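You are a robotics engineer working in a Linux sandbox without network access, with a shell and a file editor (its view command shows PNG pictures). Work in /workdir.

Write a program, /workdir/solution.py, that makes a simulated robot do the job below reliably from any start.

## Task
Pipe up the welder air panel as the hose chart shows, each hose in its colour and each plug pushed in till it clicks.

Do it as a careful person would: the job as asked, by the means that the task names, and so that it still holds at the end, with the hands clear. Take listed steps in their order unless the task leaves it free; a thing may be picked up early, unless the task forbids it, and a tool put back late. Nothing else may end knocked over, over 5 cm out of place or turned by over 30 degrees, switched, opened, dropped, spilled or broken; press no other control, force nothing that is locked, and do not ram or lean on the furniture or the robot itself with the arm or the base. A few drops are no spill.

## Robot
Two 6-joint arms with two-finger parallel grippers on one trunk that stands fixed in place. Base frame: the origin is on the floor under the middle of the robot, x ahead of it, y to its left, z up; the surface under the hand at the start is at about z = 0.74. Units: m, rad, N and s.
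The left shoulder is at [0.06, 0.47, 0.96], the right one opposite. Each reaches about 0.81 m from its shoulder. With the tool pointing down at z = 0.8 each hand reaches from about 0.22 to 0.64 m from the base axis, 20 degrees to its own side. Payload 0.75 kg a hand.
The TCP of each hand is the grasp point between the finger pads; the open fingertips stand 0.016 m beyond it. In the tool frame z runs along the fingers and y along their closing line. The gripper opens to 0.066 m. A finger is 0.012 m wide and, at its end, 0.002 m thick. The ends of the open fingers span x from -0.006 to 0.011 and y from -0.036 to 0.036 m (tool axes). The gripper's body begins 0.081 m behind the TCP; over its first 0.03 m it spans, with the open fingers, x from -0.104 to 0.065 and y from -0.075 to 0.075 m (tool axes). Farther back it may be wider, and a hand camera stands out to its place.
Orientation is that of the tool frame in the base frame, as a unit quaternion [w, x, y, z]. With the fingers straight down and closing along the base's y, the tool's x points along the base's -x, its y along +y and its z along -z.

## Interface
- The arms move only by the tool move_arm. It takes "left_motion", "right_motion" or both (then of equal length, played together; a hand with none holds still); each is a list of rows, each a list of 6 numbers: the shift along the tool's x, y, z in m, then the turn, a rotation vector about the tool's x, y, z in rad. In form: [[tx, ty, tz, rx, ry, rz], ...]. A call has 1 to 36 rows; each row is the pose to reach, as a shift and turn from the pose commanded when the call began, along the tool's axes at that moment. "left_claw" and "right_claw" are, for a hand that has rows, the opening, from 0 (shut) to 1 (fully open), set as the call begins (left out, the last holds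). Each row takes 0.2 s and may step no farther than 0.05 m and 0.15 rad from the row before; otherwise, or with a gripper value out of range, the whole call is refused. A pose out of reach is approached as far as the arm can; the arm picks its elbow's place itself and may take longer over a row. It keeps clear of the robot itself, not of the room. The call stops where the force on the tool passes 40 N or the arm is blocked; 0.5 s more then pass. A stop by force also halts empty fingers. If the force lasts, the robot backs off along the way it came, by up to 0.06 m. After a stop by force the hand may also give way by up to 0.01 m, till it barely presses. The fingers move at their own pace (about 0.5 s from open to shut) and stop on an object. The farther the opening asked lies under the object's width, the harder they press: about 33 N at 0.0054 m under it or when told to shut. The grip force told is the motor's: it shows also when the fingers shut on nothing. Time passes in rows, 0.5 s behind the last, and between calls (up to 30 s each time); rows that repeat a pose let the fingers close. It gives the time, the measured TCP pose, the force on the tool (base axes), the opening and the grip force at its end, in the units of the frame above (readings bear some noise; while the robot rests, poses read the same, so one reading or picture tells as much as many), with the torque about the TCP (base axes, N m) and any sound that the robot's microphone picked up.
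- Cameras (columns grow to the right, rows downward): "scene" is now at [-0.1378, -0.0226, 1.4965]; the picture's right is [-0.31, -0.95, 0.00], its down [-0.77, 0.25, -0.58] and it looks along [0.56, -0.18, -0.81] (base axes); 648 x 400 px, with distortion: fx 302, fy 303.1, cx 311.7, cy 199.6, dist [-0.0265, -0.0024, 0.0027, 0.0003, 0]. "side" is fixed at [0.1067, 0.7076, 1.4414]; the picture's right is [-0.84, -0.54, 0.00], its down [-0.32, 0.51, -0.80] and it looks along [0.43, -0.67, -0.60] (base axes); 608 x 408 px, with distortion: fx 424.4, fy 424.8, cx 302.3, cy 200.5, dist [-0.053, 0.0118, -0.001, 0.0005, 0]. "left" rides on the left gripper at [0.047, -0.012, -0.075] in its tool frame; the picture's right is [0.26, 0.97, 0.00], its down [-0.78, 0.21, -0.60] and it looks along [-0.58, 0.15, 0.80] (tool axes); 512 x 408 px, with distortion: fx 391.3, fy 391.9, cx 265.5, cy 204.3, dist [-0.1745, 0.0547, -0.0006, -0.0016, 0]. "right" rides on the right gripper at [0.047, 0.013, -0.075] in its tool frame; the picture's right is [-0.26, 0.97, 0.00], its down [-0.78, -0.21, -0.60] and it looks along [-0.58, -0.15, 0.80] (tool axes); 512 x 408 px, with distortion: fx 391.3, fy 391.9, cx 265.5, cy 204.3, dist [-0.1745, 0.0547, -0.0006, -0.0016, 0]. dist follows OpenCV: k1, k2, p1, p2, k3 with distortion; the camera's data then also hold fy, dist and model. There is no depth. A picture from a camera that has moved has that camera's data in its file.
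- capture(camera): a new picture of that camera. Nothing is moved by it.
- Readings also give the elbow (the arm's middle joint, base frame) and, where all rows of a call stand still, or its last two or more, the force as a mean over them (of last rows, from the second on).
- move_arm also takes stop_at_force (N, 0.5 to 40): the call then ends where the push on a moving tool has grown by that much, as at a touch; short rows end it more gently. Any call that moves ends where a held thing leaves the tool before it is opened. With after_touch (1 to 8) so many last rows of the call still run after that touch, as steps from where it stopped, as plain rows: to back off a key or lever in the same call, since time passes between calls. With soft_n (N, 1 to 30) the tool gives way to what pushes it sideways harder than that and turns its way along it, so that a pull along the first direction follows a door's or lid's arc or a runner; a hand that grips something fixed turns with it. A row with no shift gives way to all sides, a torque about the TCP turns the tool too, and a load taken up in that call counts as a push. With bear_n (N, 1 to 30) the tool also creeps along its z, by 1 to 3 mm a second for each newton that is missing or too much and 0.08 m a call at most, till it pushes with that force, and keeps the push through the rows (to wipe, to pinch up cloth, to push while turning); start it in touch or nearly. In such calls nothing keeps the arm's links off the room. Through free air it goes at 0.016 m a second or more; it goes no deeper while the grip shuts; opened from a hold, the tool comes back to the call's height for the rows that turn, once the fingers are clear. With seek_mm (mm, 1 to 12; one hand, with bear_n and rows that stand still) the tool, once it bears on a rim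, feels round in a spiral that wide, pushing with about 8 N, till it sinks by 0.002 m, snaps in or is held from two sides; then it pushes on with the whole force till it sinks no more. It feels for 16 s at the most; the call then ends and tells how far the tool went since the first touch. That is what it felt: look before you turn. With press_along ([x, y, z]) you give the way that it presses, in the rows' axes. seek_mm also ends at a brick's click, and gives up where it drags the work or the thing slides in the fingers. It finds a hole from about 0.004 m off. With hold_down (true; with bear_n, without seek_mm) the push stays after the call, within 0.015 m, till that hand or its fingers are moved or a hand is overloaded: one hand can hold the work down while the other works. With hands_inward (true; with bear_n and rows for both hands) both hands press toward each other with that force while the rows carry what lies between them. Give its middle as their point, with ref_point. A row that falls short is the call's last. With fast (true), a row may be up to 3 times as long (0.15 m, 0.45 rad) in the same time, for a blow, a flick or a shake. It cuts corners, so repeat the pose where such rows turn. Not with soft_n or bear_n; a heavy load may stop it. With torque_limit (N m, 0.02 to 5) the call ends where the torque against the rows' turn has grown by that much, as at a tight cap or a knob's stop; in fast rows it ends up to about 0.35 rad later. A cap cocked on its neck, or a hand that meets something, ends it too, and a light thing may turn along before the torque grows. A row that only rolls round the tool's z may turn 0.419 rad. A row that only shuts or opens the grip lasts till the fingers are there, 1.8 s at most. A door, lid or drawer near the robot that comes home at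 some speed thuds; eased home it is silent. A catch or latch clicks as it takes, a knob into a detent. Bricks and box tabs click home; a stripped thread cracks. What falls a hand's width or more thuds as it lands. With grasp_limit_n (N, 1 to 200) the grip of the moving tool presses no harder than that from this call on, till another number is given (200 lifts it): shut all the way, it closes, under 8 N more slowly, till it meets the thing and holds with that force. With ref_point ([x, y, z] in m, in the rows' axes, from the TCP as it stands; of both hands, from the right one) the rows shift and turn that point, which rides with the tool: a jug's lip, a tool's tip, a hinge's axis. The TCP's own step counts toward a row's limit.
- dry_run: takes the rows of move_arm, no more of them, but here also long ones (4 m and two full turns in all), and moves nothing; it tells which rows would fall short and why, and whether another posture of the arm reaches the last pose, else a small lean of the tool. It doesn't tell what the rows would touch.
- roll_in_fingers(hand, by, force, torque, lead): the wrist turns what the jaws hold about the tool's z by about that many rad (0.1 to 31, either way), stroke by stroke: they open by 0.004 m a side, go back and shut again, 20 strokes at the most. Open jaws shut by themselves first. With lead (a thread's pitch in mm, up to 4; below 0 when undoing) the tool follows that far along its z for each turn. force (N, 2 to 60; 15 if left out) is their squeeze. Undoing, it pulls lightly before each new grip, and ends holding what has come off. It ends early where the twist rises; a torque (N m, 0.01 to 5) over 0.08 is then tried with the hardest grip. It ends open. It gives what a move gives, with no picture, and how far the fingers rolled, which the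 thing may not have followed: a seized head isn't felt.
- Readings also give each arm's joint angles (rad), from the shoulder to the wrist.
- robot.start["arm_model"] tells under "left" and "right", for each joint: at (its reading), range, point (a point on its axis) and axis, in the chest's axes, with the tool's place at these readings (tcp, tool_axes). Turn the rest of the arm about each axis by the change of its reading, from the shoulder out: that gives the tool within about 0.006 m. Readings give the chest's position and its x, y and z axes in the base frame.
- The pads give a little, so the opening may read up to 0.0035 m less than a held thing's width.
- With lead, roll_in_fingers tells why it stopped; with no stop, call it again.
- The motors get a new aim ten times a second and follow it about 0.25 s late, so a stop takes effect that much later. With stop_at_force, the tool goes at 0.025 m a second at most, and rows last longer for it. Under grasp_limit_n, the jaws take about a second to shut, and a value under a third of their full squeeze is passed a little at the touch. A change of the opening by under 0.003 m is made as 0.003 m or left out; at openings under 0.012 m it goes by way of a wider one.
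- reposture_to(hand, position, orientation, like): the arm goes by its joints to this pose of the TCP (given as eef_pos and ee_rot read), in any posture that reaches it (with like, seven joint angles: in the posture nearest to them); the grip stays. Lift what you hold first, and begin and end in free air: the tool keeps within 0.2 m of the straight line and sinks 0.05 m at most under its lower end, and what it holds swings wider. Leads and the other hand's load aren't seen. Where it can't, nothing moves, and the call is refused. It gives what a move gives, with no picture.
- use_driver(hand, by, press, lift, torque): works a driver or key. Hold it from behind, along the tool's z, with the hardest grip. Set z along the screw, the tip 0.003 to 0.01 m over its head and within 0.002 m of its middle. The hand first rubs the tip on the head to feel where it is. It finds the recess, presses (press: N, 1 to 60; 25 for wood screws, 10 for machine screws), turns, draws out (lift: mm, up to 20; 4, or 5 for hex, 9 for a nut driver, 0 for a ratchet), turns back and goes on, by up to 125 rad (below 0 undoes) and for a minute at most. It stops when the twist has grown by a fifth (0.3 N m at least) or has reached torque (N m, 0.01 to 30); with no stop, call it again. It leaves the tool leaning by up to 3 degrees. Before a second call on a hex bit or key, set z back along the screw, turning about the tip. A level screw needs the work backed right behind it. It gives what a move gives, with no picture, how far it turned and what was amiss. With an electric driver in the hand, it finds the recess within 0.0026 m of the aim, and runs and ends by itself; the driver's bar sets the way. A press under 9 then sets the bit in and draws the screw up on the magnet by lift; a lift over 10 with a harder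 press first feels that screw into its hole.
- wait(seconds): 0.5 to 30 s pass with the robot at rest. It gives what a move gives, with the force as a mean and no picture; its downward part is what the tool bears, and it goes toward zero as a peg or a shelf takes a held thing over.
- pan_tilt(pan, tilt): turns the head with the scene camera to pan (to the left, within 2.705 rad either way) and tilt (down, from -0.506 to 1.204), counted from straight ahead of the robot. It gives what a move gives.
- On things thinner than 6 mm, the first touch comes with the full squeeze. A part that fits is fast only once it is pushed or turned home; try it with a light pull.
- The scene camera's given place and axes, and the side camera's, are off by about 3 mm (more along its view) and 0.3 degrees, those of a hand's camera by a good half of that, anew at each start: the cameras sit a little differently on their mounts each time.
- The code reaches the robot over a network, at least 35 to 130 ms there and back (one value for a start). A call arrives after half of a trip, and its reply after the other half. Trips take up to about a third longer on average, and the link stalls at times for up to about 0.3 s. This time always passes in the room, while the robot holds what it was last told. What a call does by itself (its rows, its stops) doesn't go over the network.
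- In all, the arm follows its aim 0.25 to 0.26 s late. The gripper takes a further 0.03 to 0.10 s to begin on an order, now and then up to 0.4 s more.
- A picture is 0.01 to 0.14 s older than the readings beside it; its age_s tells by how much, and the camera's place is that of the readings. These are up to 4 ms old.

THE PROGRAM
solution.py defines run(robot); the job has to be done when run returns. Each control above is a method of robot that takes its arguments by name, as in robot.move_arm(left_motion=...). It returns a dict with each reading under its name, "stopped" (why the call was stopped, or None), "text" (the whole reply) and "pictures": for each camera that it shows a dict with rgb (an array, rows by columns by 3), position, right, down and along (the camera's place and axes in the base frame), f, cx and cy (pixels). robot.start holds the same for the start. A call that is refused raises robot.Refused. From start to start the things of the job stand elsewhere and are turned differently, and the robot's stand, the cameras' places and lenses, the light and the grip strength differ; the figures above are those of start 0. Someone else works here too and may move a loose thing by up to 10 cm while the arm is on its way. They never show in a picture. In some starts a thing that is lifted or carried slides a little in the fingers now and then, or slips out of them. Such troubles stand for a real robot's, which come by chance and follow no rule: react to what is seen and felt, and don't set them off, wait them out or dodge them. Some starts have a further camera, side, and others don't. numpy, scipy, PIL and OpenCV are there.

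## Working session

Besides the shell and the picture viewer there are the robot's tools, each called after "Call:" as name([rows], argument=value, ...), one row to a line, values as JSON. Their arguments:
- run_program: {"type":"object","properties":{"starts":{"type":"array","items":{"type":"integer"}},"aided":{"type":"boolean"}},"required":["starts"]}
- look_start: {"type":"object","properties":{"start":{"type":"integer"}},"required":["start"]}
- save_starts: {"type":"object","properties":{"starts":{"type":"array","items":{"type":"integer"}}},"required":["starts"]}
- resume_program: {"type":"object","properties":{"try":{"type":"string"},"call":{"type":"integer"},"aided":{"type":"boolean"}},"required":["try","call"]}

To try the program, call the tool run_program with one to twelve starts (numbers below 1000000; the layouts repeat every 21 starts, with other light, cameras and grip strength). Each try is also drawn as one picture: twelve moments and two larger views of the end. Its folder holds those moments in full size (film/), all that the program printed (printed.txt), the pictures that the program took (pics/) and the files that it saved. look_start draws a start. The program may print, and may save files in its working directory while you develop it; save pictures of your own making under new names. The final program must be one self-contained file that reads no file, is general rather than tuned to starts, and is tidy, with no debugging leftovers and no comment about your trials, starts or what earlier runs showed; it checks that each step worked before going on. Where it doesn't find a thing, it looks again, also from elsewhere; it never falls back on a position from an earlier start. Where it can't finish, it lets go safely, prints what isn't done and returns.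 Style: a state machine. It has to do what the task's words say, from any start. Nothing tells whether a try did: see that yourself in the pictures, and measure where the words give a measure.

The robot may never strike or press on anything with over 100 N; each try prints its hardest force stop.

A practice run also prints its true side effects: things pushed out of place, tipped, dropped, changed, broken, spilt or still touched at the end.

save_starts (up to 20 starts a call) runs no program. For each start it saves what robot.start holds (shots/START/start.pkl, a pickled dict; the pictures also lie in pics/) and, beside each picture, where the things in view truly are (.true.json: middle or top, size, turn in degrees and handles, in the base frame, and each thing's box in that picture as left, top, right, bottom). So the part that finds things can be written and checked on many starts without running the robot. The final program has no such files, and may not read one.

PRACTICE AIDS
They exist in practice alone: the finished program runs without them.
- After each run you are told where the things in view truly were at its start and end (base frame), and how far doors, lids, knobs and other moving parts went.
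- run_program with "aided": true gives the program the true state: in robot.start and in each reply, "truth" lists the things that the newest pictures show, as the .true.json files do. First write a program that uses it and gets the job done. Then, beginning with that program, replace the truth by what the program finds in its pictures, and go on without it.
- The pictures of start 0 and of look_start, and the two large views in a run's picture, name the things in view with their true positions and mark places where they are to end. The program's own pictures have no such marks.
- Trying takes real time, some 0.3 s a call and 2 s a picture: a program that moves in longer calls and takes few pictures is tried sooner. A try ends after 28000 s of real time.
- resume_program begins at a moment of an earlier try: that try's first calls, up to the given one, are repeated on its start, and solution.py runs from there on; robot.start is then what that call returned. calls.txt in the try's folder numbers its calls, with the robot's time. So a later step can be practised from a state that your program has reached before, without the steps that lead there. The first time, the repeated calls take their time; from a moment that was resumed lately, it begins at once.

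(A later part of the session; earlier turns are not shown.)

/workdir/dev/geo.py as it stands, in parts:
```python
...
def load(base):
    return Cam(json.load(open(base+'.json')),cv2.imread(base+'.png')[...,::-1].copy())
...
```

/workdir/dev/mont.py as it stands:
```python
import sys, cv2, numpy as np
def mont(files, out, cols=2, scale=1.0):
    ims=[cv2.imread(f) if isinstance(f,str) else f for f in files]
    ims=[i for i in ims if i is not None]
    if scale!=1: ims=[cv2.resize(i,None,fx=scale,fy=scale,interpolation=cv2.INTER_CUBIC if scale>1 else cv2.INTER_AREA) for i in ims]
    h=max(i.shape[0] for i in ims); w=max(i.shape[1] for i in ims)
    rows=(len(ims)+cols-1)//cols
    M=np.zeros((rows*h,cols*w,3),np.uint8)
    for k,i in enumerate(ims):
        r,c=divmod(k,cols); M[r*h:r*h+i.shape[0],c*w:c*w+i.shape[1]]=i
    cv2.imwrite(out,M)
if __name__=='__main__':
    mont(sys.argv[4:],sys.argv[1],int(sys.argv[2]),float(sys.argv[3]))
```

```bash
cd /workdir; cat src/c_arm.py; cat dev/e2.py; cat dev/tail.py; cat dev/lib.py
```

```text
# ---------------------------------------------------------------- the arms

class Chain:
    """The kinematics of one arm, over its six joints that move."""

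    def __init__(self, model, start):
        self.used = [j for j, (low, high) in enumerate(model["range"]) if high > low]
        chest = pose(np.array(start["chest axes"]).T, start["chest position"])
        self.rest = np.array(model["at"])[self.used]
        self.low, self.high = np.array(model["range"])[self.used].T
        self.points = place(chest, model["point"])[self.used]
        self.axes = unit(np.array(model["axis"])[self.used]) @ chest[:3, :3].T
        self.tool = chest @ pose(Rotation.from_matrix(np.array(model["tool_axes"]).T).as_matrix(), model["tcp"])

    def frames(self, joints):
        frames = [np.eye(4)]
        for point, axis, angle in zip(self.points, self.axes, joints - self.rest):
            spin = turn(axis * angle)
            frames.append(frames[-1] @ pose(spin, point - spin @ point))
        return np.array(frames)

    def forward(self, joints):
        return self.frames(joints)[-1] @ self.tool

    def inverse(self, goal, joints):
        """Joint angles for a tool pose, searched from joints, or None."""
        joints = np.array(joints, float)
        for _ in range(30):
            frames = self.frames(joints)
            tool = frames[-1] @ self.tool
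            miss = np.append((goal - tool)[:3, 3], cv2.Rodrigues(goal[:3, :3] @ tool[:3, :3].T)[0])
            if np.abs(miss).max() < 2e-5:
                return joints
            axes = np.einsum("jab,jb->ja", frames[:-1, :3, :3], self.axes)
            points = np.einsum("jab,jb->ja", frames[:-1, :3, :3], self.points) + frames[:-1, :3, 3]
            slopes = np.vstack([np.cross(axes, tool[:3, 3] - points).T, axes.T])
            step = np.linalg.solve(slopes.T @ slopes + 1e-5 * np.eye(6), slopes.T @ miss)
            joints = np.clip(joints + step / max(1.0, np.abs(step).max() / 0.4), self.low, self.high)
        return None


class Calibration:
    """A Kalman filter over the panel's place and, per arm, the joints' zero errors and the camera's seat."""

    PANEL = np.array([8 * MM, 7 * MM, 0.012, 1.5 * MM])
    ARM = np.array([0.025, 0.01, 0.01, 0.05, 0.04, 0.05] + [2 * MM] * 3 + [0.003] * 3)
    PLAY = np.array([0.0015, 0.0015, 0.0015, 0.003, 0.003, 0.003])

    def __init__(self, panel):
        self.state = np.concatenate([panel, np.zeros(24)])
        self.spread = np.diag(np.concatenate([self.PANEL, self.ARM, self.ARM]) ** 2)

    @property
    def panel(self):
        return Panel(*self.state[:4])

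    @staticmethod
    def slots(hand):
        return 4 + 12 * HANDS.index(hand) + np.arange(12)

    def zeros(self, hand):
        return self.state[self.slots(hand)[:6]]

    def locate(self, arm, view):
        """Learns from the rings in a hand picture and sets the picture's camera where it truly is.

        Gives the number of rings used and the tool's true pose.
        """
        slots = np.concatenate([np.arange(4), self.slots(arm.hand)])
        prior = np.append(self.state[slots], np.zeros(6))
        spread = np.diag(np.append(np.zeros(16), self.PLAY ** 2))
        spread[:16, :16] = self.spread[np.ix_(slots, slots)]

        def tool(values):
            return arm.chain.forward(arm.joints + values[4:10] + values[16:])

        def camera(values):
            return tool(values) @ pose(turn(values[13:16]), values[10:13]) @ arm.mount

        def expected(values):
            ports, frame = Panel(*values[:4]).ports, camera(values)
            distances = np.linalg.norm(ports - frame[:3, 3], axis=1)
            return np.column_stack([view.project(ports, frame), np.log(distances)]).ravel()

        def fit(rings, values):
            rows = np.concatenate([3 * port + np.arange(3) for port in rings])
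            readings = np.concatenate([ring[0] for ring in rings.values()])
            noise = block_diag(*[ring[1] for ring in rings.values()])
            for _ in range(3):
                slopes = jacobian(expected, values)[rows]
                surprise = readings - expected(values)[rows] + slopes @ (values - prior)
                weight = np.linalg.inv(slopes @ spread @ slopes.T + noise)
                values = prior + spread @ slopes.T @ weight @ surprise
            return surprise @ weight @ surprise, values, slopes, weight, surprise

        view.frame = camera(prior)
        for corners in arm.fingers(tool(prior)):
            view.hide(corners, 4)
        panel = self.panel
        spots = spot_rings(view, panel)
        seen = [(spot, measure_ring(view, panel, place(panel.frame, np.append(0, spot)))) for spot in spots]
        seen = [(spot, ring) for spot, ring in seen if ring is not None]
        namings = set()
        for shift in np.arange(-0.05, 0.051, 0.004):
            misses = np.abs(np.array([spot[0] + shift for spot, _ in seen])[:, None] - Panel.SIDEWAYS)
            namings.add(tuple((k, row.argmin()) for k, row in enumerate(misses) if row.min() < 0.012))
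        fits = []
        for naming in namings - {()}:
            rings = {port: seen[k][1] for k, port in naming}
            cost, *rest = fit(rings, prior)
            if cost < 25 + 8 * len(rings):
                fits.append((cost - 20 * len(rings), rings, rest))
        if not fits:
            return 0, tool(prior)
        _, rings, (values, slopes, weight, surprise) = min(fits, key=lambda entry: entry[0])
        gain = self.spread[:, slots] @ slopes[:, :16].T @ weight
        self.state = self.state + gain @ surprise
        self.spread = self.spread - gain @ slopes[:, :16] @ self.spread[slots]
        view.frame = camera(values)
        return len(rings), tool(values)


class Arm:
    """One arm: what it reads, where it truly is, and moves in true poses."""

    # How far each joint trails its aim when it rises and when it falls.
    LAG = np.array([[4, 10, 10, 5, 5, 5], [-4, -28, -8, -5, -5, -5]]) * 1e-3

    def __init__(self, robot, hand):
        self.robot, self.hand = robot, hand
        self.side = 1 if hand == "left" else -1
        self.chain = Chain(robot.start["arm_model"][hand], robot.start)
        self.calibration = None
        self.lag = self.LAG.copy()
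        self.take(robot.start)
        self.aim = self.read
        self.mount = np.linalg.inv(self.read) @ View(robot.start["pictures"][hand]).frame

    def take(self, reply):
        w, x, y, z = reply[self.hand + "_ee_rot"]
        self.joints = np.array(reply[self.hand + "_joint angles"])[self.chain.used]
        self.settle_at(pose(Rotation.from_quat([x, y, z, w]).as_matrix(), reply[self.hand + "_eef_pos"]))
        self.gap = reply[self.hand + "_finger_gap"]
        self.force = np.array(reply[self.hand + "_ft_force"])

    def settle_at(self, read):
        joints = self.chain.inverse(read, self.joints)
        self.read, self.joints = read, self.joints if joints is None else joints

    @property
    def zeros(self):
        return np.zeros(6) if self.calibration is None else self.calibration.zeros(self.hand)

    @property
    def tool(self):
        return self.chain.forward(self.joints + self.zeros)

    def fingers(self, tool):
        return [place(tool, (FINGER + [0, self.gap / 2, 0]) * [1, side, 1]) for side in (-1, 1)]

    def solve(self, goal, joints=None):
        """The joint readings at which the tool is truly at goal, or None."""
        found = self.chain.inverse(goal, (self.joints if joints is None else joints) + self.zeros)
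        return None if found is None else found - self.zeros

    def jump(self, goal):
        """Goes to a read pose by the joints, after which the commanded pose is known exactly."""
        x, y, z, w = Rotation.from_matrix(goal[:3, :3]).as_quat()
        like = np.zeros(7)
        like[self.chain.used] = self.chain.inverse(goal, self.joints)
        self.take(self.robot.reposture_to(hand=self.hand, position=goal[:3, 3].tolist(),
                                          orientation=[float(w), float(x), float(y), float(z)], like=like.tolist()))
        self.aim = goal

    def send(self, aims, opening=None, **options):
        """Commands read poses, one a row."""
        steps = [np.linalg.inv(self.aim) @ aim for aim in aims]
        options[self.hand + "_motion"] = [np.append(step[:3, 3], turn_vector(step[:3, :3])).tolist() for step in steps]
        if opening is not None:
            options[self.hand + "_claw"] = float(np.clip(opening / FULL_OPENING, 0, 1))
        reply = self.robot.move_arm(**options)
        self.take(reply)
        self.aim = self.read if "now the measured one" in reply["text"] else aims[-1]
        return reply

    def move(self, goals, step=0.035, opening=None, rest=0, **options):
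        """Moves the tool through true poses in straight lines, leading each joint by its lag."""
        start = joints = self.joints
        lead = self.chain.inverse(self.aim, joints) - joints
        way, tool, aims = np.zeros(6), self.tool, [self.aim]
        for goal in goals:
            for share in shares(tool, goal, step, 0.11):
                ahead = self.solve(between(tool, goal, share), joints)
                if ahead is None:
                    raise Trouble("the way is out of reach")
                change = ahead - joints
                way = np.where(np.abs(change) > 7e-4, np.sign(change), way)
                lead = np.where(way > 0, self.lag[0], np.where(way < 0, self.lag[1], lead))
                joints, aim = ahead, self.chain.forward(ahead + lead)
                aims += [between(aims[-1], aim, part) for part in shares(aims[-1], aim, 0.048, 0.145)]
            tool = goal
        aims = aims[1:] + aims[-1:] * rest
        for first in range(0, len(aims), 36):
            reply = self.send(aims[first:first + 36], opening, **options)
            if reply["stopped"]:
                return reply
        moved = (np.abs(self.joints - start) > 1e-3) & (np.abs(joints - self.joints) < 0.02)
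        for row, sign in enumerate((1, -1)):
            self.lag[row] += np.where(moved & (way == sign), 0.7 * (joints + lead - self.joints - self.lag[row]), 0)
        print("   move", self.hand[0], np.round(goal[:3, 3], 3), "err", np.round(1000 * (self.tool - goal)[:3, 3], 1), "q", np.round(1000 * (self.joints - joints)).astype(int), "way", way.astype(int), "F", self.force, "t", reply["clock"])
        return reply

    def look(self):
        """A picture from the hand's camera, placed where it truly is, with the tool's true pose."""
        view = View(self.robot.capture(camera=self.hand)["pictures"][self.hand])
        self.settle_at(view.frame @ np.linalg.inv(self.mount))
        view.rings, view.tool = self.calibration.locate(self, view)
        return view


def shares(first, second, step, angle):
    """Equal parts of the way between two poses, none longer than step or turning more than angle."""
    spin = np.linalg.norm(turn_vector(first[:3, :3].T @ second[:3, :3]))
    count = int(np.ceil(max(np.linalg.norm((second - first)[:3, 3]) / step, spin / angle, 1e-6)))
    return np.arange(1, count + 1) / count


GRIP = np.array([2 * MM, 0, 12 * MM])
def hold(axis, tilt, roll=0.0):
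    return upright(axis) @ turn([roll, 0, 0]) @ turn([0, -tilt, 0]) @ np.diag([-1.0, 1, -1])
def grip_pose(plug, tilt, roll=0.0):
    R = hold(plug.axis, tilt, roll)
    return pose(R, plug.at(-9 * MM) - R @ GRIP)
def show(p): return '%s %s yaw %.0f pitch %.0f s %.2f' % (p.colour, np.round(p.seam, 4), np.degrees(np.arctan2(p.axis[1], p.axis[0])), np.degrees(np.arcsin(p.axis[2])), p.score)
def held_plug(view, colour, tilt):
    axes = view.tool[:3, :3] @ hold(np.array([1., 0, 0]), tilt).T
    middle = place(view.tool, GRIP) + 9 * MM * axes[:, 0]
    def build(t): return middle + t[:, :3] @ axes.T, heading(t[:, 4], t[:, 3]) @ axes.T
    p = climb(view, colour, build, np.zeros(5), [8 * MM, 2 * MM, 5 * MM, 0.3, 0.05], 5)
    p, found = fit_plug(view, p, axes, middle, [5 * MM, 1.5 * MM, 3 * MM, 0.3, 0.04])
    print('   held', np.round(1000 * axes.T @ (p.seam - middle), 1), np.round(np.degrees(axes.T @ p.axis)[1:], 1), 'score %.2f found %.2f' % (p.score, found), 'rings', view.rings)
    return p.moved(np.linalg.inv(view.tool))
def port_pose(panel, port, held, out, roll):
    a = held.axis; y = unit(np.array([0, 1., 0]) - a[1] * a)
    R = panel.frame[:3, :3] @ turn([roll, 0, 0]) @ np.column_stack([a, y, np.cross(a, y)]).T
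    return pose(R, panel.ports[port] - out * panel.inward - R @ held.at(TIP))
def run(robot):
    arms = {h: Arm(robot, h) for h in HANDS}; X = np.array([1., 0, 0])
    for a in arms.values(): a.jump(pose(hold(X, 0), (0.30, a.side * 0.47, 0.97)))
    robot.pan_tilt(pan=0.0, tilt=0.78)
    cal = Calibration(find_panel(View(robot.capture(camera='scene')['pictures']['scene'])))
    tilt = 0.55
    for h, jobs in (('left', (('red', 2, -1), ('red', 1, 1), ('blue', 3, -1), ('blue', 0, 1))), ('right', (('blue', 14, -1), ('blue', 13, 1), ('red', 15, -1), ('red', 12, 1)))):
        a = arms[h]; a.calibration = cal; known = []
        for y in (0.36, 0.18):
            a.move([pose(hold(X, 0), (0.31, a.side * y + cal.panel.middle[1], 0.95))]); v = a.look()
            known += [p for c in ('red', 'blue') for p in find_plugs(v, c, cal.panel)]
        for p in known: print(show(p))
        for n, (colour, port, sg) in enumerate(jobs):
            try:
                if n:
                    a.move([pose(hold(X, 0.1), (0.36, cal.panel.ports[port][1] + a.side * 0.02, 0.93))], opening=0.066); v = a.look()
                    known = [p for p in find_plugs(v, colour, cal.panel) if cal.panel.local(p.seam)[0] < -0.022 or p.seam[2] < 0.76] + known
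                P = [p for p in known if p.colour == colour]
                p = max(P, key=lambda p: sg * p.seam[1]) if n % 2 == 0 else P[0]
                print('JOB', h, port, show(p))
                for k in range(2):
                    g = grip_pose(p, tilt)
                    a.move([shifted(g, (0.04 - 0.015 * k) * (UP - p.axis))], opening=0.04); v = a.look()
                    p = min(find_plugs(v, colour, cal.panel), key=lambda q: np.linalg.norm(q.seam - p.seam)); print('  ', show(p), v.rings)
                p.axis = unit(p.axis * [1, 1, 0]); g = grip_pose(p, tilt)
                a.move([shifted(g, 0.015 * UP - 0.01 * p.axis), g], step=0.015)
                if np.linalg.norm((a.tool - g)[:3, 3]) > 0.002: a.move([g])
                a.send([a.aim] * 3, opening=0.0); print('   gap', a.gap); held_plug(a.look(), colour, tilt)
                held = Plug(colour, GRIP + 9 * MM * hold(X, tilt)[0], hold(X, tilt)[0])
                roll = -a.side * (0.0 if n < 2 else 0.25)
                pre = port_pose(cal.panel, port, held, 0.03, roll)
                a.move([shifted(g, 0.06 * UP), shifted(pre, 0.02 * UP - 0.02 * X), pre], step=0.025)
                for out in (0.012, 0.004):
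                    v = a.look(); held = held_plug(v, colour, tilt)
                    print('   tip', np.round(1000 * (cal.panel.local(held.moved(v.tool).at(TIP)) - [0, Panel.SIDEWAYS[port], 0]), 1))
                    a.move([port_pose(cal.panel, port, held, out, roll)], step=0.01)
                v = a.look(); held = held_plug(v, colour, tilt)
                print('   tip', np.round(1000 * (cal.panel.local(held.moved(v.tool).at(TIP)) - [0, Panel.SIDEWAYS[port], 0]), 1))
                if n % 2:
                    r = a.send([a.aim] * 2, bear_n=25, seek_mm=4, press_along=(a.aim[:3, :3].T @ cal.panel.inward).tolist())
                    print('   tip', np.round(1000 * (cal.panel.local(held.moved(a.tool).at(TIP)) - [0, Panel.SIDEWAYS[port], 0]), 1), a.force, r['clock'], a.gap)
                    a.aim = a.read if False else a.aim
                    a.look(); a.send([a.aim] * 2, opening=0.03); a.jump(shifted(a.read, 0.03 * UP))
                else:
                    for d in (0.004, 0.012, 0.018, 0.023, 0.028, 0.033):
                        r = a.move([port_pose(cal.panel, port, held, -d, roll)], step=0.004); a.lag = a.LAG.copy()
                        print('   tip', np.round(1000 * (cal.panel.local(held.moved(a.tool).at(TIP)) - [0, Panel.SIDEWAYS[port], 0]), 1), a.gap)
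                        if 'click' in r['text'] or r['stopped']: break
                    a.look(); a.move([a.tool], opening=0.03, rest=2)
                a.move([shifted(a.tool, 0.05 * UP - 0.03 * X)]); a.look()
            except (Trouble, ValueError, IndexError) as e:
                print('failed', repr(e)); a.move([shifted(a.tool, 0.05 * UP - 0.03 * X)], opening=0.04)
        a.move([pose(hold(X, 0), (0.30, a.side * 0.47, 0.97))])
    robot.capture(camera='scene')


# ---- development recorder ----
import pickle as _pk, time as _tm, traceback as _tb
_inner_run = run
class _Rec:
    def __init__(s, robot):
        s._r = robot; s.start = robot.start; s.Refused = robot.Refused; s.log = []
        s._add('start', {}, robot.start)
    def _add(s, name, kw, r):
        d = {k: v for k, v in r.items() if k != 'pictures'}
        d['pictures'] = {c: {k: (v if k != 'rgb' else cv2.imencode('.png', v)[1].tobytes()) for k, v in p.items()} for c, p in r.get('pictures', {}).items()}
        s.log.append((name, kw, d))
    def __getattr__(s, name):
        f = getattr(s._r, name)
        def g(**kw):
            r = f(**kw); s._add(name, kw, r)
            ex = [l for l in r['text'].split(chr(10)) if not l.startswith(('clock', 'left_', 'right_', 'chest', 'head', 'taken', 'stops so far')) and 'allow a turn' not in l]
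            if ex or name == 'capture': print('  #%d' % (len(s.log) - 1), name, kw.get('camera', ''), ' | '.join(ex))
            return r
        return g
def run(robot):
    import sys
    rec = _Rec(robot); t = _tm.time(); out = sys.stdout; sys.stdout = open('trace.txt', 'w'); np.set_printoptions(suppress=True, linewidth=200)
    try:
        _inner_run(rec)
    except Exception:
        print(_tb.format_exc())
    finally:
        _pk.dump(rec.log, open('log.pkl', 'wb')); sys.stdout.close(); sys.stdout = out; print(open('trace.txt').read().strip().split(chr(10))[-1][:200]); print('real s %.0f' % (_tm.time() - t))
import sys,glob,pickle,time,json
sys.path.insert(0,'/workdir/dev')
import importlib.util
open('/workdir/dev/_core.py','w').write(''.join(open(f).read() for f in sorted(glob.glob('/workdir/src/[a-z]_*.py'))))
from _core import *
from mont import mont
np.set_printoptions(precision=4,suppress=True,linewidth=170)
def loadlog(d): return pickle.load(open(('/workdir/runs/'+d if '/' not in d else d)+'/log.pkl','rb'))
def pic(entry,c=None):
    ps=entry[2]['pictures']; c=c or list(ps)[0]; p=dict(ps[c])
    p['rgb']=cv2.imdecode(np.frombuffer(p['rgb'],np.uint8),1); return p
class Fake:
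    def __init__(s,start): s.start=start
def bgr(view): return np.ascontiguousarray((view.rgb[...,::-1]*255).astype(np.uint8))
def draw(im,view,plug,k=1,text=None):
    pts,_,c=outline(plug,view.eye); pts=place(pose(upright(plug.axis),plug.seam),pts)
    for u,cc in zip(view.project(pts),c): cv2.circle(im,tuple(np.round(((u+.5)*k-.5)*8).astype(int)),8,(255,0,255) if cc else (255,255,0),-1,cv2.LINE_AA,3)
    cv2.putText(im,text or '%.2f'%plug.score,tuple((view.project(plug.seam)*k+[15,0]).astype(int)),0,0.5,(0,0,255),1)
def tplugs(truth):
    out=[]
    for t in truth:
        if 'plug' in t['name']:
            a=heading(np.radians(t['yaw']+90),np.radians(90-t['tilt'])); out.append(Plug(t['name'].split()[0],np.array(t['centre'])-0.001*a,a))
    return out
def views(run):
    V=pickle.load(open('/workdir/runs/%s/views.pkl'%run,'rb'))
    class D(dict):
        def __getitem__(s,i):
            import copy; v=copy.copy(dict.__getitem__(s,i)); v.rgb=v.rgb.astype(np.float32)/255; v.smooth=cv2.GaussianBlur(v.rgb,(0,0),0.6); v.open=v.open.astype(np.float32); v.maps={}; return v
    return D(V)
def crop(view,centre,half=(70,95),k=3):
    c=np.round(centre).astype(int); im=(np.clip(view.rgb[...,::-1]*1.3,0,1)**0.75*255).astype(np.uint8)
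    im=cv2.copyMakeBorder(im,200,200,200,200,0)[c[1]+200-half[1]:c[1]+200+half[1],c[0]+200-half[0]:c[0]+200+half[0]]
    im=cv2.resize(im,None,fx=k,fy=k,interpolation=cv2.INTER_CUBIC); o=c-np.array(half)
    def dot(us,col,r=8):
        for u in np.reshape(us,(-1,2)): cv2.circle(im,tuple(np.round(((u-o+.5)*k-.5)*8).astype(int).tolist()),r,col,-1,cv2.LINE_AA,3)
    return im,dot

def overlay(v,p,half=(60,85),k=3,text=''):
    im,dot=crop(v,v.project(p.at(-0.004)),half,k); pts,_,cc=outline(p,v.eye); u=v.project(place(pose(upright(p.axis),p.seam),pts)); vis=v.visible(u)
    dot(u[vis&cc],(255,0,255),10); dot(u[vis&~cc],(255,255,0),10); dot(u[~vis],(0,0,255),6); cv2.putText(im,text,(3,16),0,0.55,(0,255,255),2); return im
```

View /workdir/start0/pics/000_scene.png

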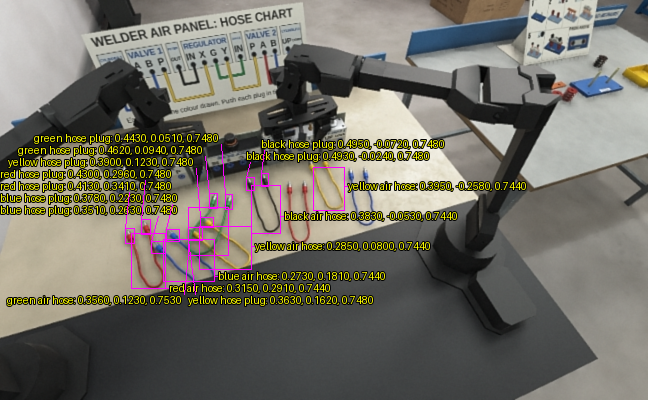

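View /workdir/start0/pics/000_side.png

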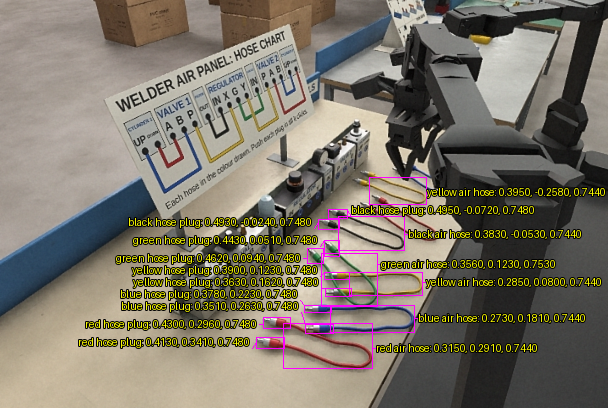

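```bash
cd /workdir; ls runs/004_start1 runs/004_start1/film; head -c 5000 runs/004_start1/trace.txt; python - <<'E'
import pickle
L=pickle.load(open('/workdir/runs/004_start1/log.pkl','rb'))
s=L[0][2]
print(s.keys())
print(s['arm_model']['left'])
for n,kw,d in L[1:3]:
    print(n,kw,d['text'])
E
```

```text
runs/004_start1:
calls.txt
film
film.png
log.pkl
pics
printed.txt
solution.py
trace.txt
views.pkl

runs/004_start1/film:
00_0s.png
01_12s.png
02_31s.png
03_47s.png
04_78s.png
05_94s.png
06_105s.png
07_142s.png
08_169s.png
09_209s.png
10_246s.png
11_279s.png
  #4 capture scene 
   move l [0.31  0.359 0.95 ] err [-1.7  1.1 -3.4] q [-1  7  5 -1  1  5] way [ 1  1 -1 -1 -1  1] F [-6.2  3.  -0.5] t 7.0
  #6 capture left 
   move l [0.31  0.179 0.95 ] err [-0.9  2.1 -4.1] q [-4  1 13  4 -9 -8] way [ 1  1 -1  1  1  1] F [-6.4  7.  -1.6] t 9.1
  #8 capture left 
red [0.4641 0.4172 0.7475] yaw 10 pitch 0 s 0.96
red [0.472  0.3694 0.7476] yaw 10 pitch -0 s 0.95
blue [0.4145 0.2118 0.747 ] yaw -16 pitch 0 s 0.93
blue [0.4279 0.2581 0.7473] yaw -15 pitch 0 s 0.91
JOB left 2 red [0.472  0.3694 0.7476] yaw 10 pitch -0 s 0.95
   move l [0.419 0.36  0.799] err [-4.5  0.4 -5.7] q [ 5 12  7 -6  0 24] way [-1  1  1 -1 -1  1] F [ 0.3 -1.   2.2] t 11.6
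  #10 capture left 
   red [0.4739 0.3678 0.7471] yaw 8 pitch 3 s 0.95 0
   move l [0.435 0.362 0.782] err [ 4.4 -0.9  2.1] q [  3   2 -13  17  10   6] way [-1  1 -1 -1  1  1] F [-4.8  1.8  4.1] t 12.6
  #12 capture left 
   red [0.4736 0.3685 0.7481] yaw 8 pitch 3 s 0.94 1
   move l [0.46  0.367 0.759] err [1.9 0.  1.7] q [-1 -2 -3  2  1 -7] way [-1  1 -1 -1 -1  1] F [-5.6  1.   5. ] t 14.0
   move l [0.46  0.367 0.759] err [ 1.3 -1.6  0.8] q [  1   0  -2 -18  -2  10] way [ 1  1  1 -1 -1  1] F [3.  2.8 5.3] t 14.8
   gap 0.0146
  #16 capture left 
   held [ 3.1 -0.8 -1.6] [-3.5 11.8] score 0.68 found 0.62 rings 0
   move l [0.48  0.252 0.803] err [ 1.6  8.6 -2. ] q [-15   2   5  -3   4   2] way [-1  1 -1 -1 -1  1] F [-6.2 10.2  4. ] t 19.1
  #18 capture left 
   held [-1.7 -0.9 -0.1] [-0.3  1.5] score 0.71 found 0.88 rings 0
   tip [-29.6   8.6  -1.9]
   move l [0.5   0.253 0.804] err [-0.1 -2.9  1.5] q [  6   0  -7  13   8 -14] way [-1  1 -1  1  1 -1] F [-7.2  3.7  2.3] t 20.2
  #20 capture left 
   held [2.8 0.3 0.2] [-2.3 23.5] score 0.79 found 0.47 rings 0
   tip [-9.7 -2.9 12.4]
   move l [0.509 0.251 0.809] err [ 0.6  1.1 -1.4] q [  1   2   3 -10  -6   3] way [-1  1 -1  1  1 -1] F [-9.9  4.4  0.6] t 22.1
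  #22 capture left 
   held [-1.7 -1.  -0. ] [-0.6  1.7] score 0.73 found 0.96 rings 1
   tip [ -9.2  -0.2 -10.1]
   move l [0.516 0.253 0.804] err [ -4.1   5.4 -11.5] q [ -7  20   2  29   6 -22] way [ 1 -1  1 -1 -1  1] F [ 8.3 -5.1 -4.9] t 23.6
   tip [ -0.5   5.9 -12.8] 0.0149
   move l [0.524 0.253 0.804] err [-10.5  -3.8  -6.4] q [16  1 17 19  3 -7] way [ 0 -1 -1 -1  0 -1] F [-17.3   6.   -3.5] t 25.3
   tip [ 1.2 -4.1 -7.3] 0.0149
   move l [0.53  0.253 0.804] err [-15.1  -4.6 -18.3] q [ 21  23  22   4  -5 -11] way [-1  1 -1  0  0 -1] F [-30.7   4.9   7.2] t 26.9
   tip [  2.4  -5.6 -19.8] 0.015
   move l [0.535 0.253 0.804] err [-19.7  -4.3 -16.6] q [27 14 26 26 17 -5] way [-1 -1 -1  1  1 -1] F [-29.7   3.   -2.7] t 28.9
   tip [  2.6  -4.4 -18.7] 0.0149
   move l [0.54  0.253 0.804] err [-23.4  -4.8 -15.2] q [30  3 39 30 18 -3] way [-1  0 -1 -1 -1 -1] F [-37.    6.9  -1.2] t 31.1
   tip [  3.8  -4.9 -17.4] 0.0151
   move l [0.545 0.253 0.804] err [-24.1  -4.3 -28. ] q [ 29  35  28  30  14 -13] way [-1  1 -1 -1 -1 -1] F [-32.2   5.8   0.5] t 33.5
   tip [  8.   -4.5 -30.9] 0.015
  #29 capture left 
   move l [0.521 0.248 0.775] err [18.6  8.6  8.6] q [-29   1 -23 -46 -17  20] way [0 0 0 0 0 0] F [-2.2  2.1 -0.4] t 35.1
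   move l [0.509 0.257 0.834] err [ -3.4   1.4 -10.5] q [ 1 20  1  5  2  1] way [ 1 -1  1  1  1 -1] F [ 7.1 -4.5 -4.4] t 36.1
  #32 capture left 
   move l [0.36  0.326 0.93 ] err [-1.3  1.6  0.3] q [ -1 -12  13  -3 -11  -6] way [-1 -1  1  1  1 -1] F [ 6.9 -3.8 -1.4] t 38.2
  #34 capture left 
JOB left 1 red [0.5318 0.2736 0.7477] yaw 10 pitch 1 s 0.96
   move l [0.479 0.264 0.798] err [-1.2  1.6 -5.9] q [ -5  12  -4  25  -3 -22] way [ 1  1 -1 -1 -1  1] F [-5.3  4.8  3.8] t 40.2
  #36 capture left 
   red [0.5303 0.2773 0.7485] yaw 11 pitch 2 s 0.89 2
   move l [0.492 0.27  0.784] err [-2.8  1.  -3.3] q [ 2  4  6 -3  0  5] way [-1  1 -1 -1 -1  1] F [-6.5  3.6  3.9] t 41.2
  #38 capture left 
   red [0.5298 0.2742 0.749 ] yaw 10 pitch 3 s 0.91 1
   move l [0.516 0.272 0.76 ] err [-0.6 -0.1  0.8] q [ 1 -3  3 -2  1 -1] way [-1  1 -1 -1 -1  1] F [-8.7  3.4  6.1] t 42.8
   gap 0.0146
  #41 capture left 
   held [ 3.6 -0.5 -0.7] [-2.  15.4] score 0.72 found 0.86 rings 0
   move l [0.48  0.307 0.803] err [-1.3  0.7 -0.6] q [  0  -1   2  16   3 -16] way [-1  1 -1 -1 -1  1] F [-6.1  3.2  4.3] t 46.7
  #43 capture left 
   held [ 0.3 -0.8 -0.2] [0.  4.1] score 0.69 found 0.80 rings 1
   tip [-30.7   0.1   0.5]
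   move l [0.498 0.307 0.804] err [-2.   2.7 -2.7] q [ -1   3   5 -10   5  14] way [-1  1 -1  1  1 -1] F [-7.2  2.2  3. ] t 47.9
  #45 capture left 
   held [ 2.1 -0.7 -0.5] [-0.9  9.5] score 0.69 found 0.78 rings 0
   tip [-12.5   2.5  -1.1]
   move l [0.506 0.307 0.806] err [-0.5  0.1 -1.1] q [ 0  1  2 -1 -3  0] way [-1  1 -1  1  1 -1] F [-8.2  2.3  2. ] t 49.0
  #47 capture left 
   held [ 3.9 -0.4 -0.3] [-1.8 20.8] score 0.72 found 0.78 rings 0
   tip [-3.2 -0.4  4.6]
  #48 move_arm  the left tool went since the first touch: [0.0021, -0.0053, -0.0014]
   tip [ 6.8 -5.  -1.8] [-16.5   2.    9. ] 67.0 0.0146dict_keys(['stopped', 'text', 'clock', 'left_eef_pos', 'left_ee_rot', 'left_ft_force', 'left_wrist_torque', 'left_finger_gap', 'left_gripper_force', 'left_joint angles', 'left_elbow', 'right_eef_pos', 'right_ee_rot', 'right_ft_force', 'right_wrist_torque', 'right_finger_gap', 'right_gripper_force', 'right_joint angles', 'right_elbow', 'chest position', 'chest axes', 'head pan, tilt', 'truth', 'arm_model', 'pictures'])
{'at': [0.88244, 0.1693, 0.0, 1.4303, -0.00035, 1.55422, 0.88034], 'range': [[-3.05433, 3.05433], [-1.81514, 1.22173], [0.0, 0.0], [0.03491, 3.10669], [-3.05433, 3.05433], [-1.8326, 2.19911], [-3.05433, 3.05433]], 'point': [[0.06, 0.47, -0.048], [0.06, 0.47, 0.0], [0.06, 0.47, 0.0], [0.1294, 0.3856, 0.2857], [0.2564, 0.2312, 0.2799], [0.3199, 0.154, 0.277], [0.3191, 0.1551, 0.1723]], 'axis': [[0.0, 0.0, -1.0], [0.7722, 0.6353, 0.0], [0.0, 0.0, 0.0], [0.7722, 0.6353, 0.0], [-0.6351, 0.7719, 0.0289], [0.7723, 0.6353, 0.0003], [0.0076, -0.0098, 0.9999]], 'slides': [False, False, False, False, False, False, False], 'tcp': [0.3185, 0.156, 0.0773], 'tool_axes': [[-1.0, 0.0012, 0.0068], [0.0012, 1.0, 0.0098], [-0.0068, 0.0098, -0.9999]]}
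reposture_to {'hand': 'left', 'position': [0.3, 0.47, 0.97], 'orientation': [0.0, 0.0, 1.0, 0.0], 'like': [-0.0005297256761806705, -0.34476320007464195, 0.0, 2.2294541648553565, -3.0471079855211053e-06, 1.2575378526237524, -0.0014574424938071763]} clock: 1.8
left_eef_pos: [0.3004, 0.4686, 0.9649]
left_ee_rot: [-0.012, 0.0, 1.0, -0.001]
left_ft_force: [7.7, -1.0, 1.4]
left_wrist_torque: [0.0, 0.2, 0.04]
left_finger_gap: 0.066
left_gripper_force: 0.1
left_joint angles: [0.005, -0.319, 0.0, 2.227, 0.002, 1.26, 0.003]
left_elbow: [0.022, 0.4699, 1.264]
right_eef_pos: [0.2816, -0.071, 1.0999]
right_ee_rot: [-0.002, 0.0, 1.0, -0.005]
right_ft_force: [-1.0, -2.0, -1.5]
right_wrist_torque: [0.03, 0.04, 0.01]
right_finger_gap: 0.066
right_gripper_force: 0.1
right_joint angles: [1.065, 0.398, 0.0, 0.881, -0.002, 1.873, 1.063]
right_elbow: [0.143, -0.3198, 1.2129]
chest position: [0.0001, -0.0001, 0.9599]
chest axes: [[1.0, 0.0001, 0.0], [-0.0001, 1.0, 0.0], [0.0, 0.0, 1.0]]
head pan, tilt: [0.101, 0.834]
reposture_to {'hand': 'right', 'position': [0.3, -0.47, 0.97], 'orientation': [0.0, 0.0, 1.0, 0.0], 'like': [0.0004313776090387443, -0.3448671334834219, 0.0, 2.2295764706999996, -7.1199170425732744e-06, 1.2576372390311275, -0.0004405791866671407]} clock: 4.2
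left_eef_pos: [0.2995, 0.4694, 0.9645]
left_ee_rot: [-0.012, 0.0, 1.0, -0.001]
left_ft_force: [8.3, -0.8, 1.2]
left_wrist_torque: [-0.04, 0.22, 0.06]
left_finger_gap: 0.066
left_gripper_force: 0.1
left_joint angles: [0.0, -0.323, 0.0, 2.231, 0.002, 1.258, 0.0]
left_elbow: [0.0211, 0.47, 1.263]
right_eef_pos: [0.3003, -0.4687, 0.9651]
right_ee_rot: [-0.015, -0.002, 1.0, 0.0]
right_ft_force: [6.6, 0.2, 2.4]
right_wrist_torque: [0.04, 0.26, -0.05]
right_finger_gap: 0.066
right_gripper_force: 0.0
right_joint angles: [0.005, -0.318, 0.0, 2.224, 0.0, 1.265, 0.002]
right_elbow: [0.023, -0.47, 1.2638]
chest position: [0.0001, -0.0001, 0.9599]
chest axes: [[1.0, 0.0, 0.0], [0.0, 1.0, 0.0], [0.0, 0.0, 1.0]]
head pan, tilt: [0.101, 0.834]
```

```bash
cd /workdir/dev; cat show.py; python show.py 004_start1 a 3 4 6 36 41 47 49; grep -n "snap" ../runs/004_start*/trace.txt; tail -5 ../runs/004_start1/trace.txt | cut -c1-200
```

```text
from lib import *
# usage: show.py run out cols idx...
L=loadlog(sys.argv[1]); ims=[]
for i in sys.argv[4:]:
    im=np.ascontiguousarray(pic(L[int(i)])['rgb'][...,::-1]); cv2.putText(im,i,(5,25),0,0.8,(0,255,255),2); ims.append(im)
c=int(sys.argv[3]); h=max(i.shape[0] for i in ims); w=max(i.shape[1] for i in ims)
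ims=[cv2.copyMakeBorder(i,0,h-i.shape[0],0,w-i.shape[1],0) for i in ims]
while len(ims)%c: ims.append(ims[0]*0)
cv2.imwrite('/workdir/pics/'+sys.argv[2]+'.png',np.vstack([np.hstack(ims[k:k+c]) for k in range(0,len(ims),c)]))
../runs/004_start1/trace.txt:227:  #145 move_arm  the right tool went since the first touch: [0.0132, -0.0003, -0.0059] | heard: snap | stopped in row 2 (right hand): it sank and bears again, or is held from two sides; the commanded pose is now the measured one
  #194 capture right 
   move r [ 0.5   -0.178  0.887] err [ -3.   -0.1 -10.5] q [  4  15  11  -9 -12  12] way [ 1 -1  1 -1  1  1] F [ 8.   5.1 -3.2] t 276.1
  #198 capture right 
   move r [ 0.3  -0.47  0.97] err [-0.6  0.6  2.9] q [ -4 -15   2   9  -1  -8] way [-1 -1  1 -1  1 -1] F [7.6 0.  0.4] t 279.3
  #200 capture scene 
```

View /workdir/pics/a.png

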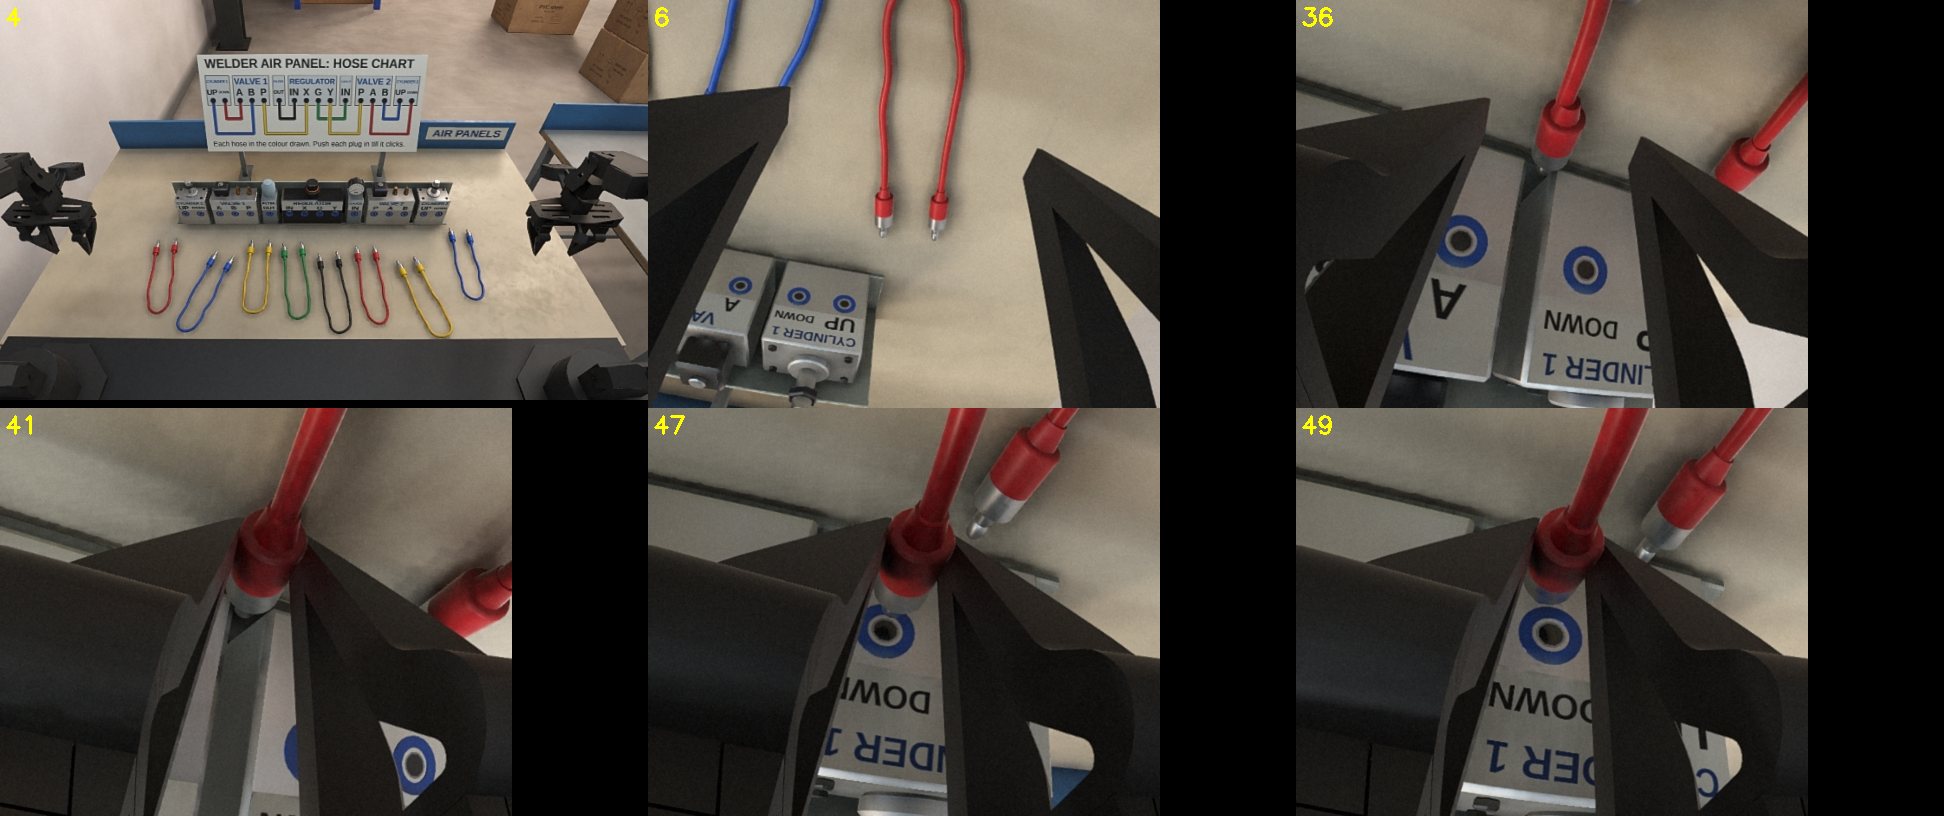

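```bash
cd /workdir; cat dev/k1.py | head -40; cat dev/replay.py; sed -n 215,235p runs/004_start1/trace.txt | cut -c1-250; grep -h -o "stopped[^|]*" runs/00*/trace.txt | sed 's/[0-9.]\+/N/g' | sort | uniq -c
```

```text
from lib import *
def qpose(r,h):
    w,x,y,z=r[h+'_ee_rot']; return pose(Rotation.from_quat([x,y,z,w]).as_matrix(),r[h+'_eef_pos'])
def jac(ch,q):
    fr=ch.frames(q); tool=fr[-1]@ch.tool
    axes=np.einsum("jab,jb->ja",fr[:-1,:3,:3],ch.axes); pts=np.einsum("jab,jb->ja",fr[:-1,:3,:3],ch.points)+fr[:-1,:3,3]
    return np.vstack([np.cross(axes,tool[:3,3]-pts).T,axes.T])
def rows(run):
    L=loadlog(run); st=L[0][2]; out={h:[] for h in HANDS}
    for h in HANDS:
        ch=Chain(st['arm_model'][h],st); aim=qpose(st,h); ok=True; qprev=None
        for i,(n,kw,r) in enumerate(L):
            if n=='reposture_to' and kw['hand']==h:
                w,x,y,z=kw['orientation']; aim=pose(Rotation.from_quat([x,y,z,w]).as_matrix(),kw['position']); ok=True
            elif n=='move_arm' and h+'_motion' in kw:
                s=np.array(kw[h+'_motion'][-1]); aim=aim@pose(turn(s[3:]),s[:3])
                if 'reach' in r['text'] or 'bear_n' in kw or r['stopped']: ok=False
                if 'now the measured' in r['text']: aim=qpose(r,h); ok=False
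            else: continue
            q=ch.inverse(qpose(r,h),np.array(r[h+'_joint angles'])[ch.used])
            if ok and q is not None:
                qc=ch.inverse(aim,q); tau=jac(ch,q).T@np.append(r[h+'_ft_force'],r[h+'_wrist_torque'])
                if qc is not None: out[h].append((i,q,qc-q,tau,q-(qprev if qprev is not None else q)))
            qprev=q
    return out
if __name__=='__main__':
  for run in ['004_start1','004_start13','003_start0','003_start5']:
    o=rows(run)
    for h in HANDS:
        if len(o[h])<5: continue
        D=np.array([x[2] for x in o[h]]); T=np.array([x[3] for x in o[h]]); Q=np.array([x[1] for x in o[h]])
        print(run,h,len(D))
        for j in range(6):
            A=np.column_stack([D[:,j],np.ones(len(D))]); c,*_=np.linalg.lstsq(A,-T[:,j],rcond=None)
            print('   j',j+1,'K %.1f off %.2f res %.3f'%(c[0],c[1],np.std(A@c+T[:,j])),'range',np.round(1000*D[:,j].min()),np.round(1000*D[:,j].max()))
from lib import *
def replay(run, cb, hands=HANDS):
    """Re-runs the calibration over a log; cb(i, arm, view) per hand picture."""
    L=loadlog(run); st=dict(L[0][2]); st['pictures']={c:pic(L[0],c) for c in st['pictures']}
    arms={h:Arm(Fake(st),h) for h in HANDS}; cal=None
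    for i,(n,kw,r) in enumerate(L):
        if n=='capture':
            if kw['camera']=='scene':
                if cal is None:
                    cal=Calibration(find_panel(View(pic(L[i]))))
                    for a in arms.values(): a.calibration=cal
            elif kw['camera'] in hands:
                a=arms[kw['camera']]; p=pic(L[i])
                a.robot.capture=lambda camera,p=p:{'pictures':{camera:p}}
                cb(i,a,a.look())
        elif 'left_eef_pos' in r and i:
            for a in arms.values(): a.take(r)
    return cal
if __name__=='__main__':
    for run in sys.argv[1:]:
        V={}
        def cb(i,a,v): v.maps={}; v.rgb=(v.rgb*255).round().astype(np.uint8); v.open=v.open.astype(np.uint8); v.gap=a.gap; v.hand=a.hand; v.panel=a.calibration.panel; V[i]=v
        cal=replay(run,cb); print(run,cal.state); pickle.dump(V,open('/workdir/runs/%s/views.pkl'%run,'wb'))
   move r [ 0.473 -0.26   0.803] err [0.1 0.4 0.5] q [ 1 -1  0 -4 -1  6] way [-1  1 -1 -1 -1  1] F [-4.9 -3.1  2.8] t 174.2
  #140 capture right 
   held [ 3.9 -2.3  2.3] [ 4.3 25.6] score 0.69 found 0.64 rings 0
   tip [-28.6   0.4  15.7]
   move r [ 0.493 -0.257  0.808] err [-0.6  0.5 -2.4] q [ 2  3  5 -1 -9  1] way [-1  1 -1  1  1 -1] F [-8.3 -3.7  1.4] t 176.0
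  #142 capture right 
   held [ 1.1 -1.6  1. ] [0.4 2.6] score 0.71 found 0.72 rings 1
   tip [-17.   -0.4 -12.9]
   move r [ 0.498 -0.259  0.803] err [-3.5 -2.9 -5.8] q [ -3   7   6  15   1 -12] way [ 1 -1  1 -1 -1  1] F [ 8.1  5.  -5.1] t 177.6
  #144 capture right 
   held [ 3.8 -2.1  0.4] [ 1.6 10.5] score 0.70 found 0.68 rings 0
   tip [-5.1 -3.1 -2.9]
  #145 move_arm  the right tool went since the first touch: [0.0132, -0.0003, -0.0059] | heard: snap | stopped in row 2 (right hand): it sank and bears again, or is held from two sides; the commanded pose is now the measured one
   tip [21.1  0.3 -0.9] [-2.7 -1.1  3.8] 184.6 0.0145
  #146 capture right 
   move r [ 0.484 -0.263  0.856] err [ 0.9 -0.1 -0.1] q [ 2  5 -9 -4 12 -1] way [ 1 -1  1  1  1 -1] F [ 7.3  4.1 -4.4] t 187.8
  #150 capture right 
   move r [ 0.36  -0.377  0.93 ] err [-0.3  0.9  3.3] q [  2 -14   4   2  -5   2] way [-1 -1  1  1  1 -1] F [ 7.   2.5 -1.9] t 189.8
  #152 capture right 
JOB right 15 red [ 0.4448 -0.1708  0.7477] yaw 4 pitch 1 s 0.91
   move r [ 0.391 -0.174  0.798] err [4.  3.7 3.8] q [ -2  -1 -14   2   1  -7] way [ 1  1 -1 -1  1  1] F [-3.1 -5.8  3. ] t 192.4
      2 stopped in row N (left hand): the force on the tool passed its limit at N N (the readings are from after the stop); the commanded pose is now the measured one
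      1 stopped in row N (right hand): it sank and bears again, or is held from two sides; the commanded pose is now the measured one
```

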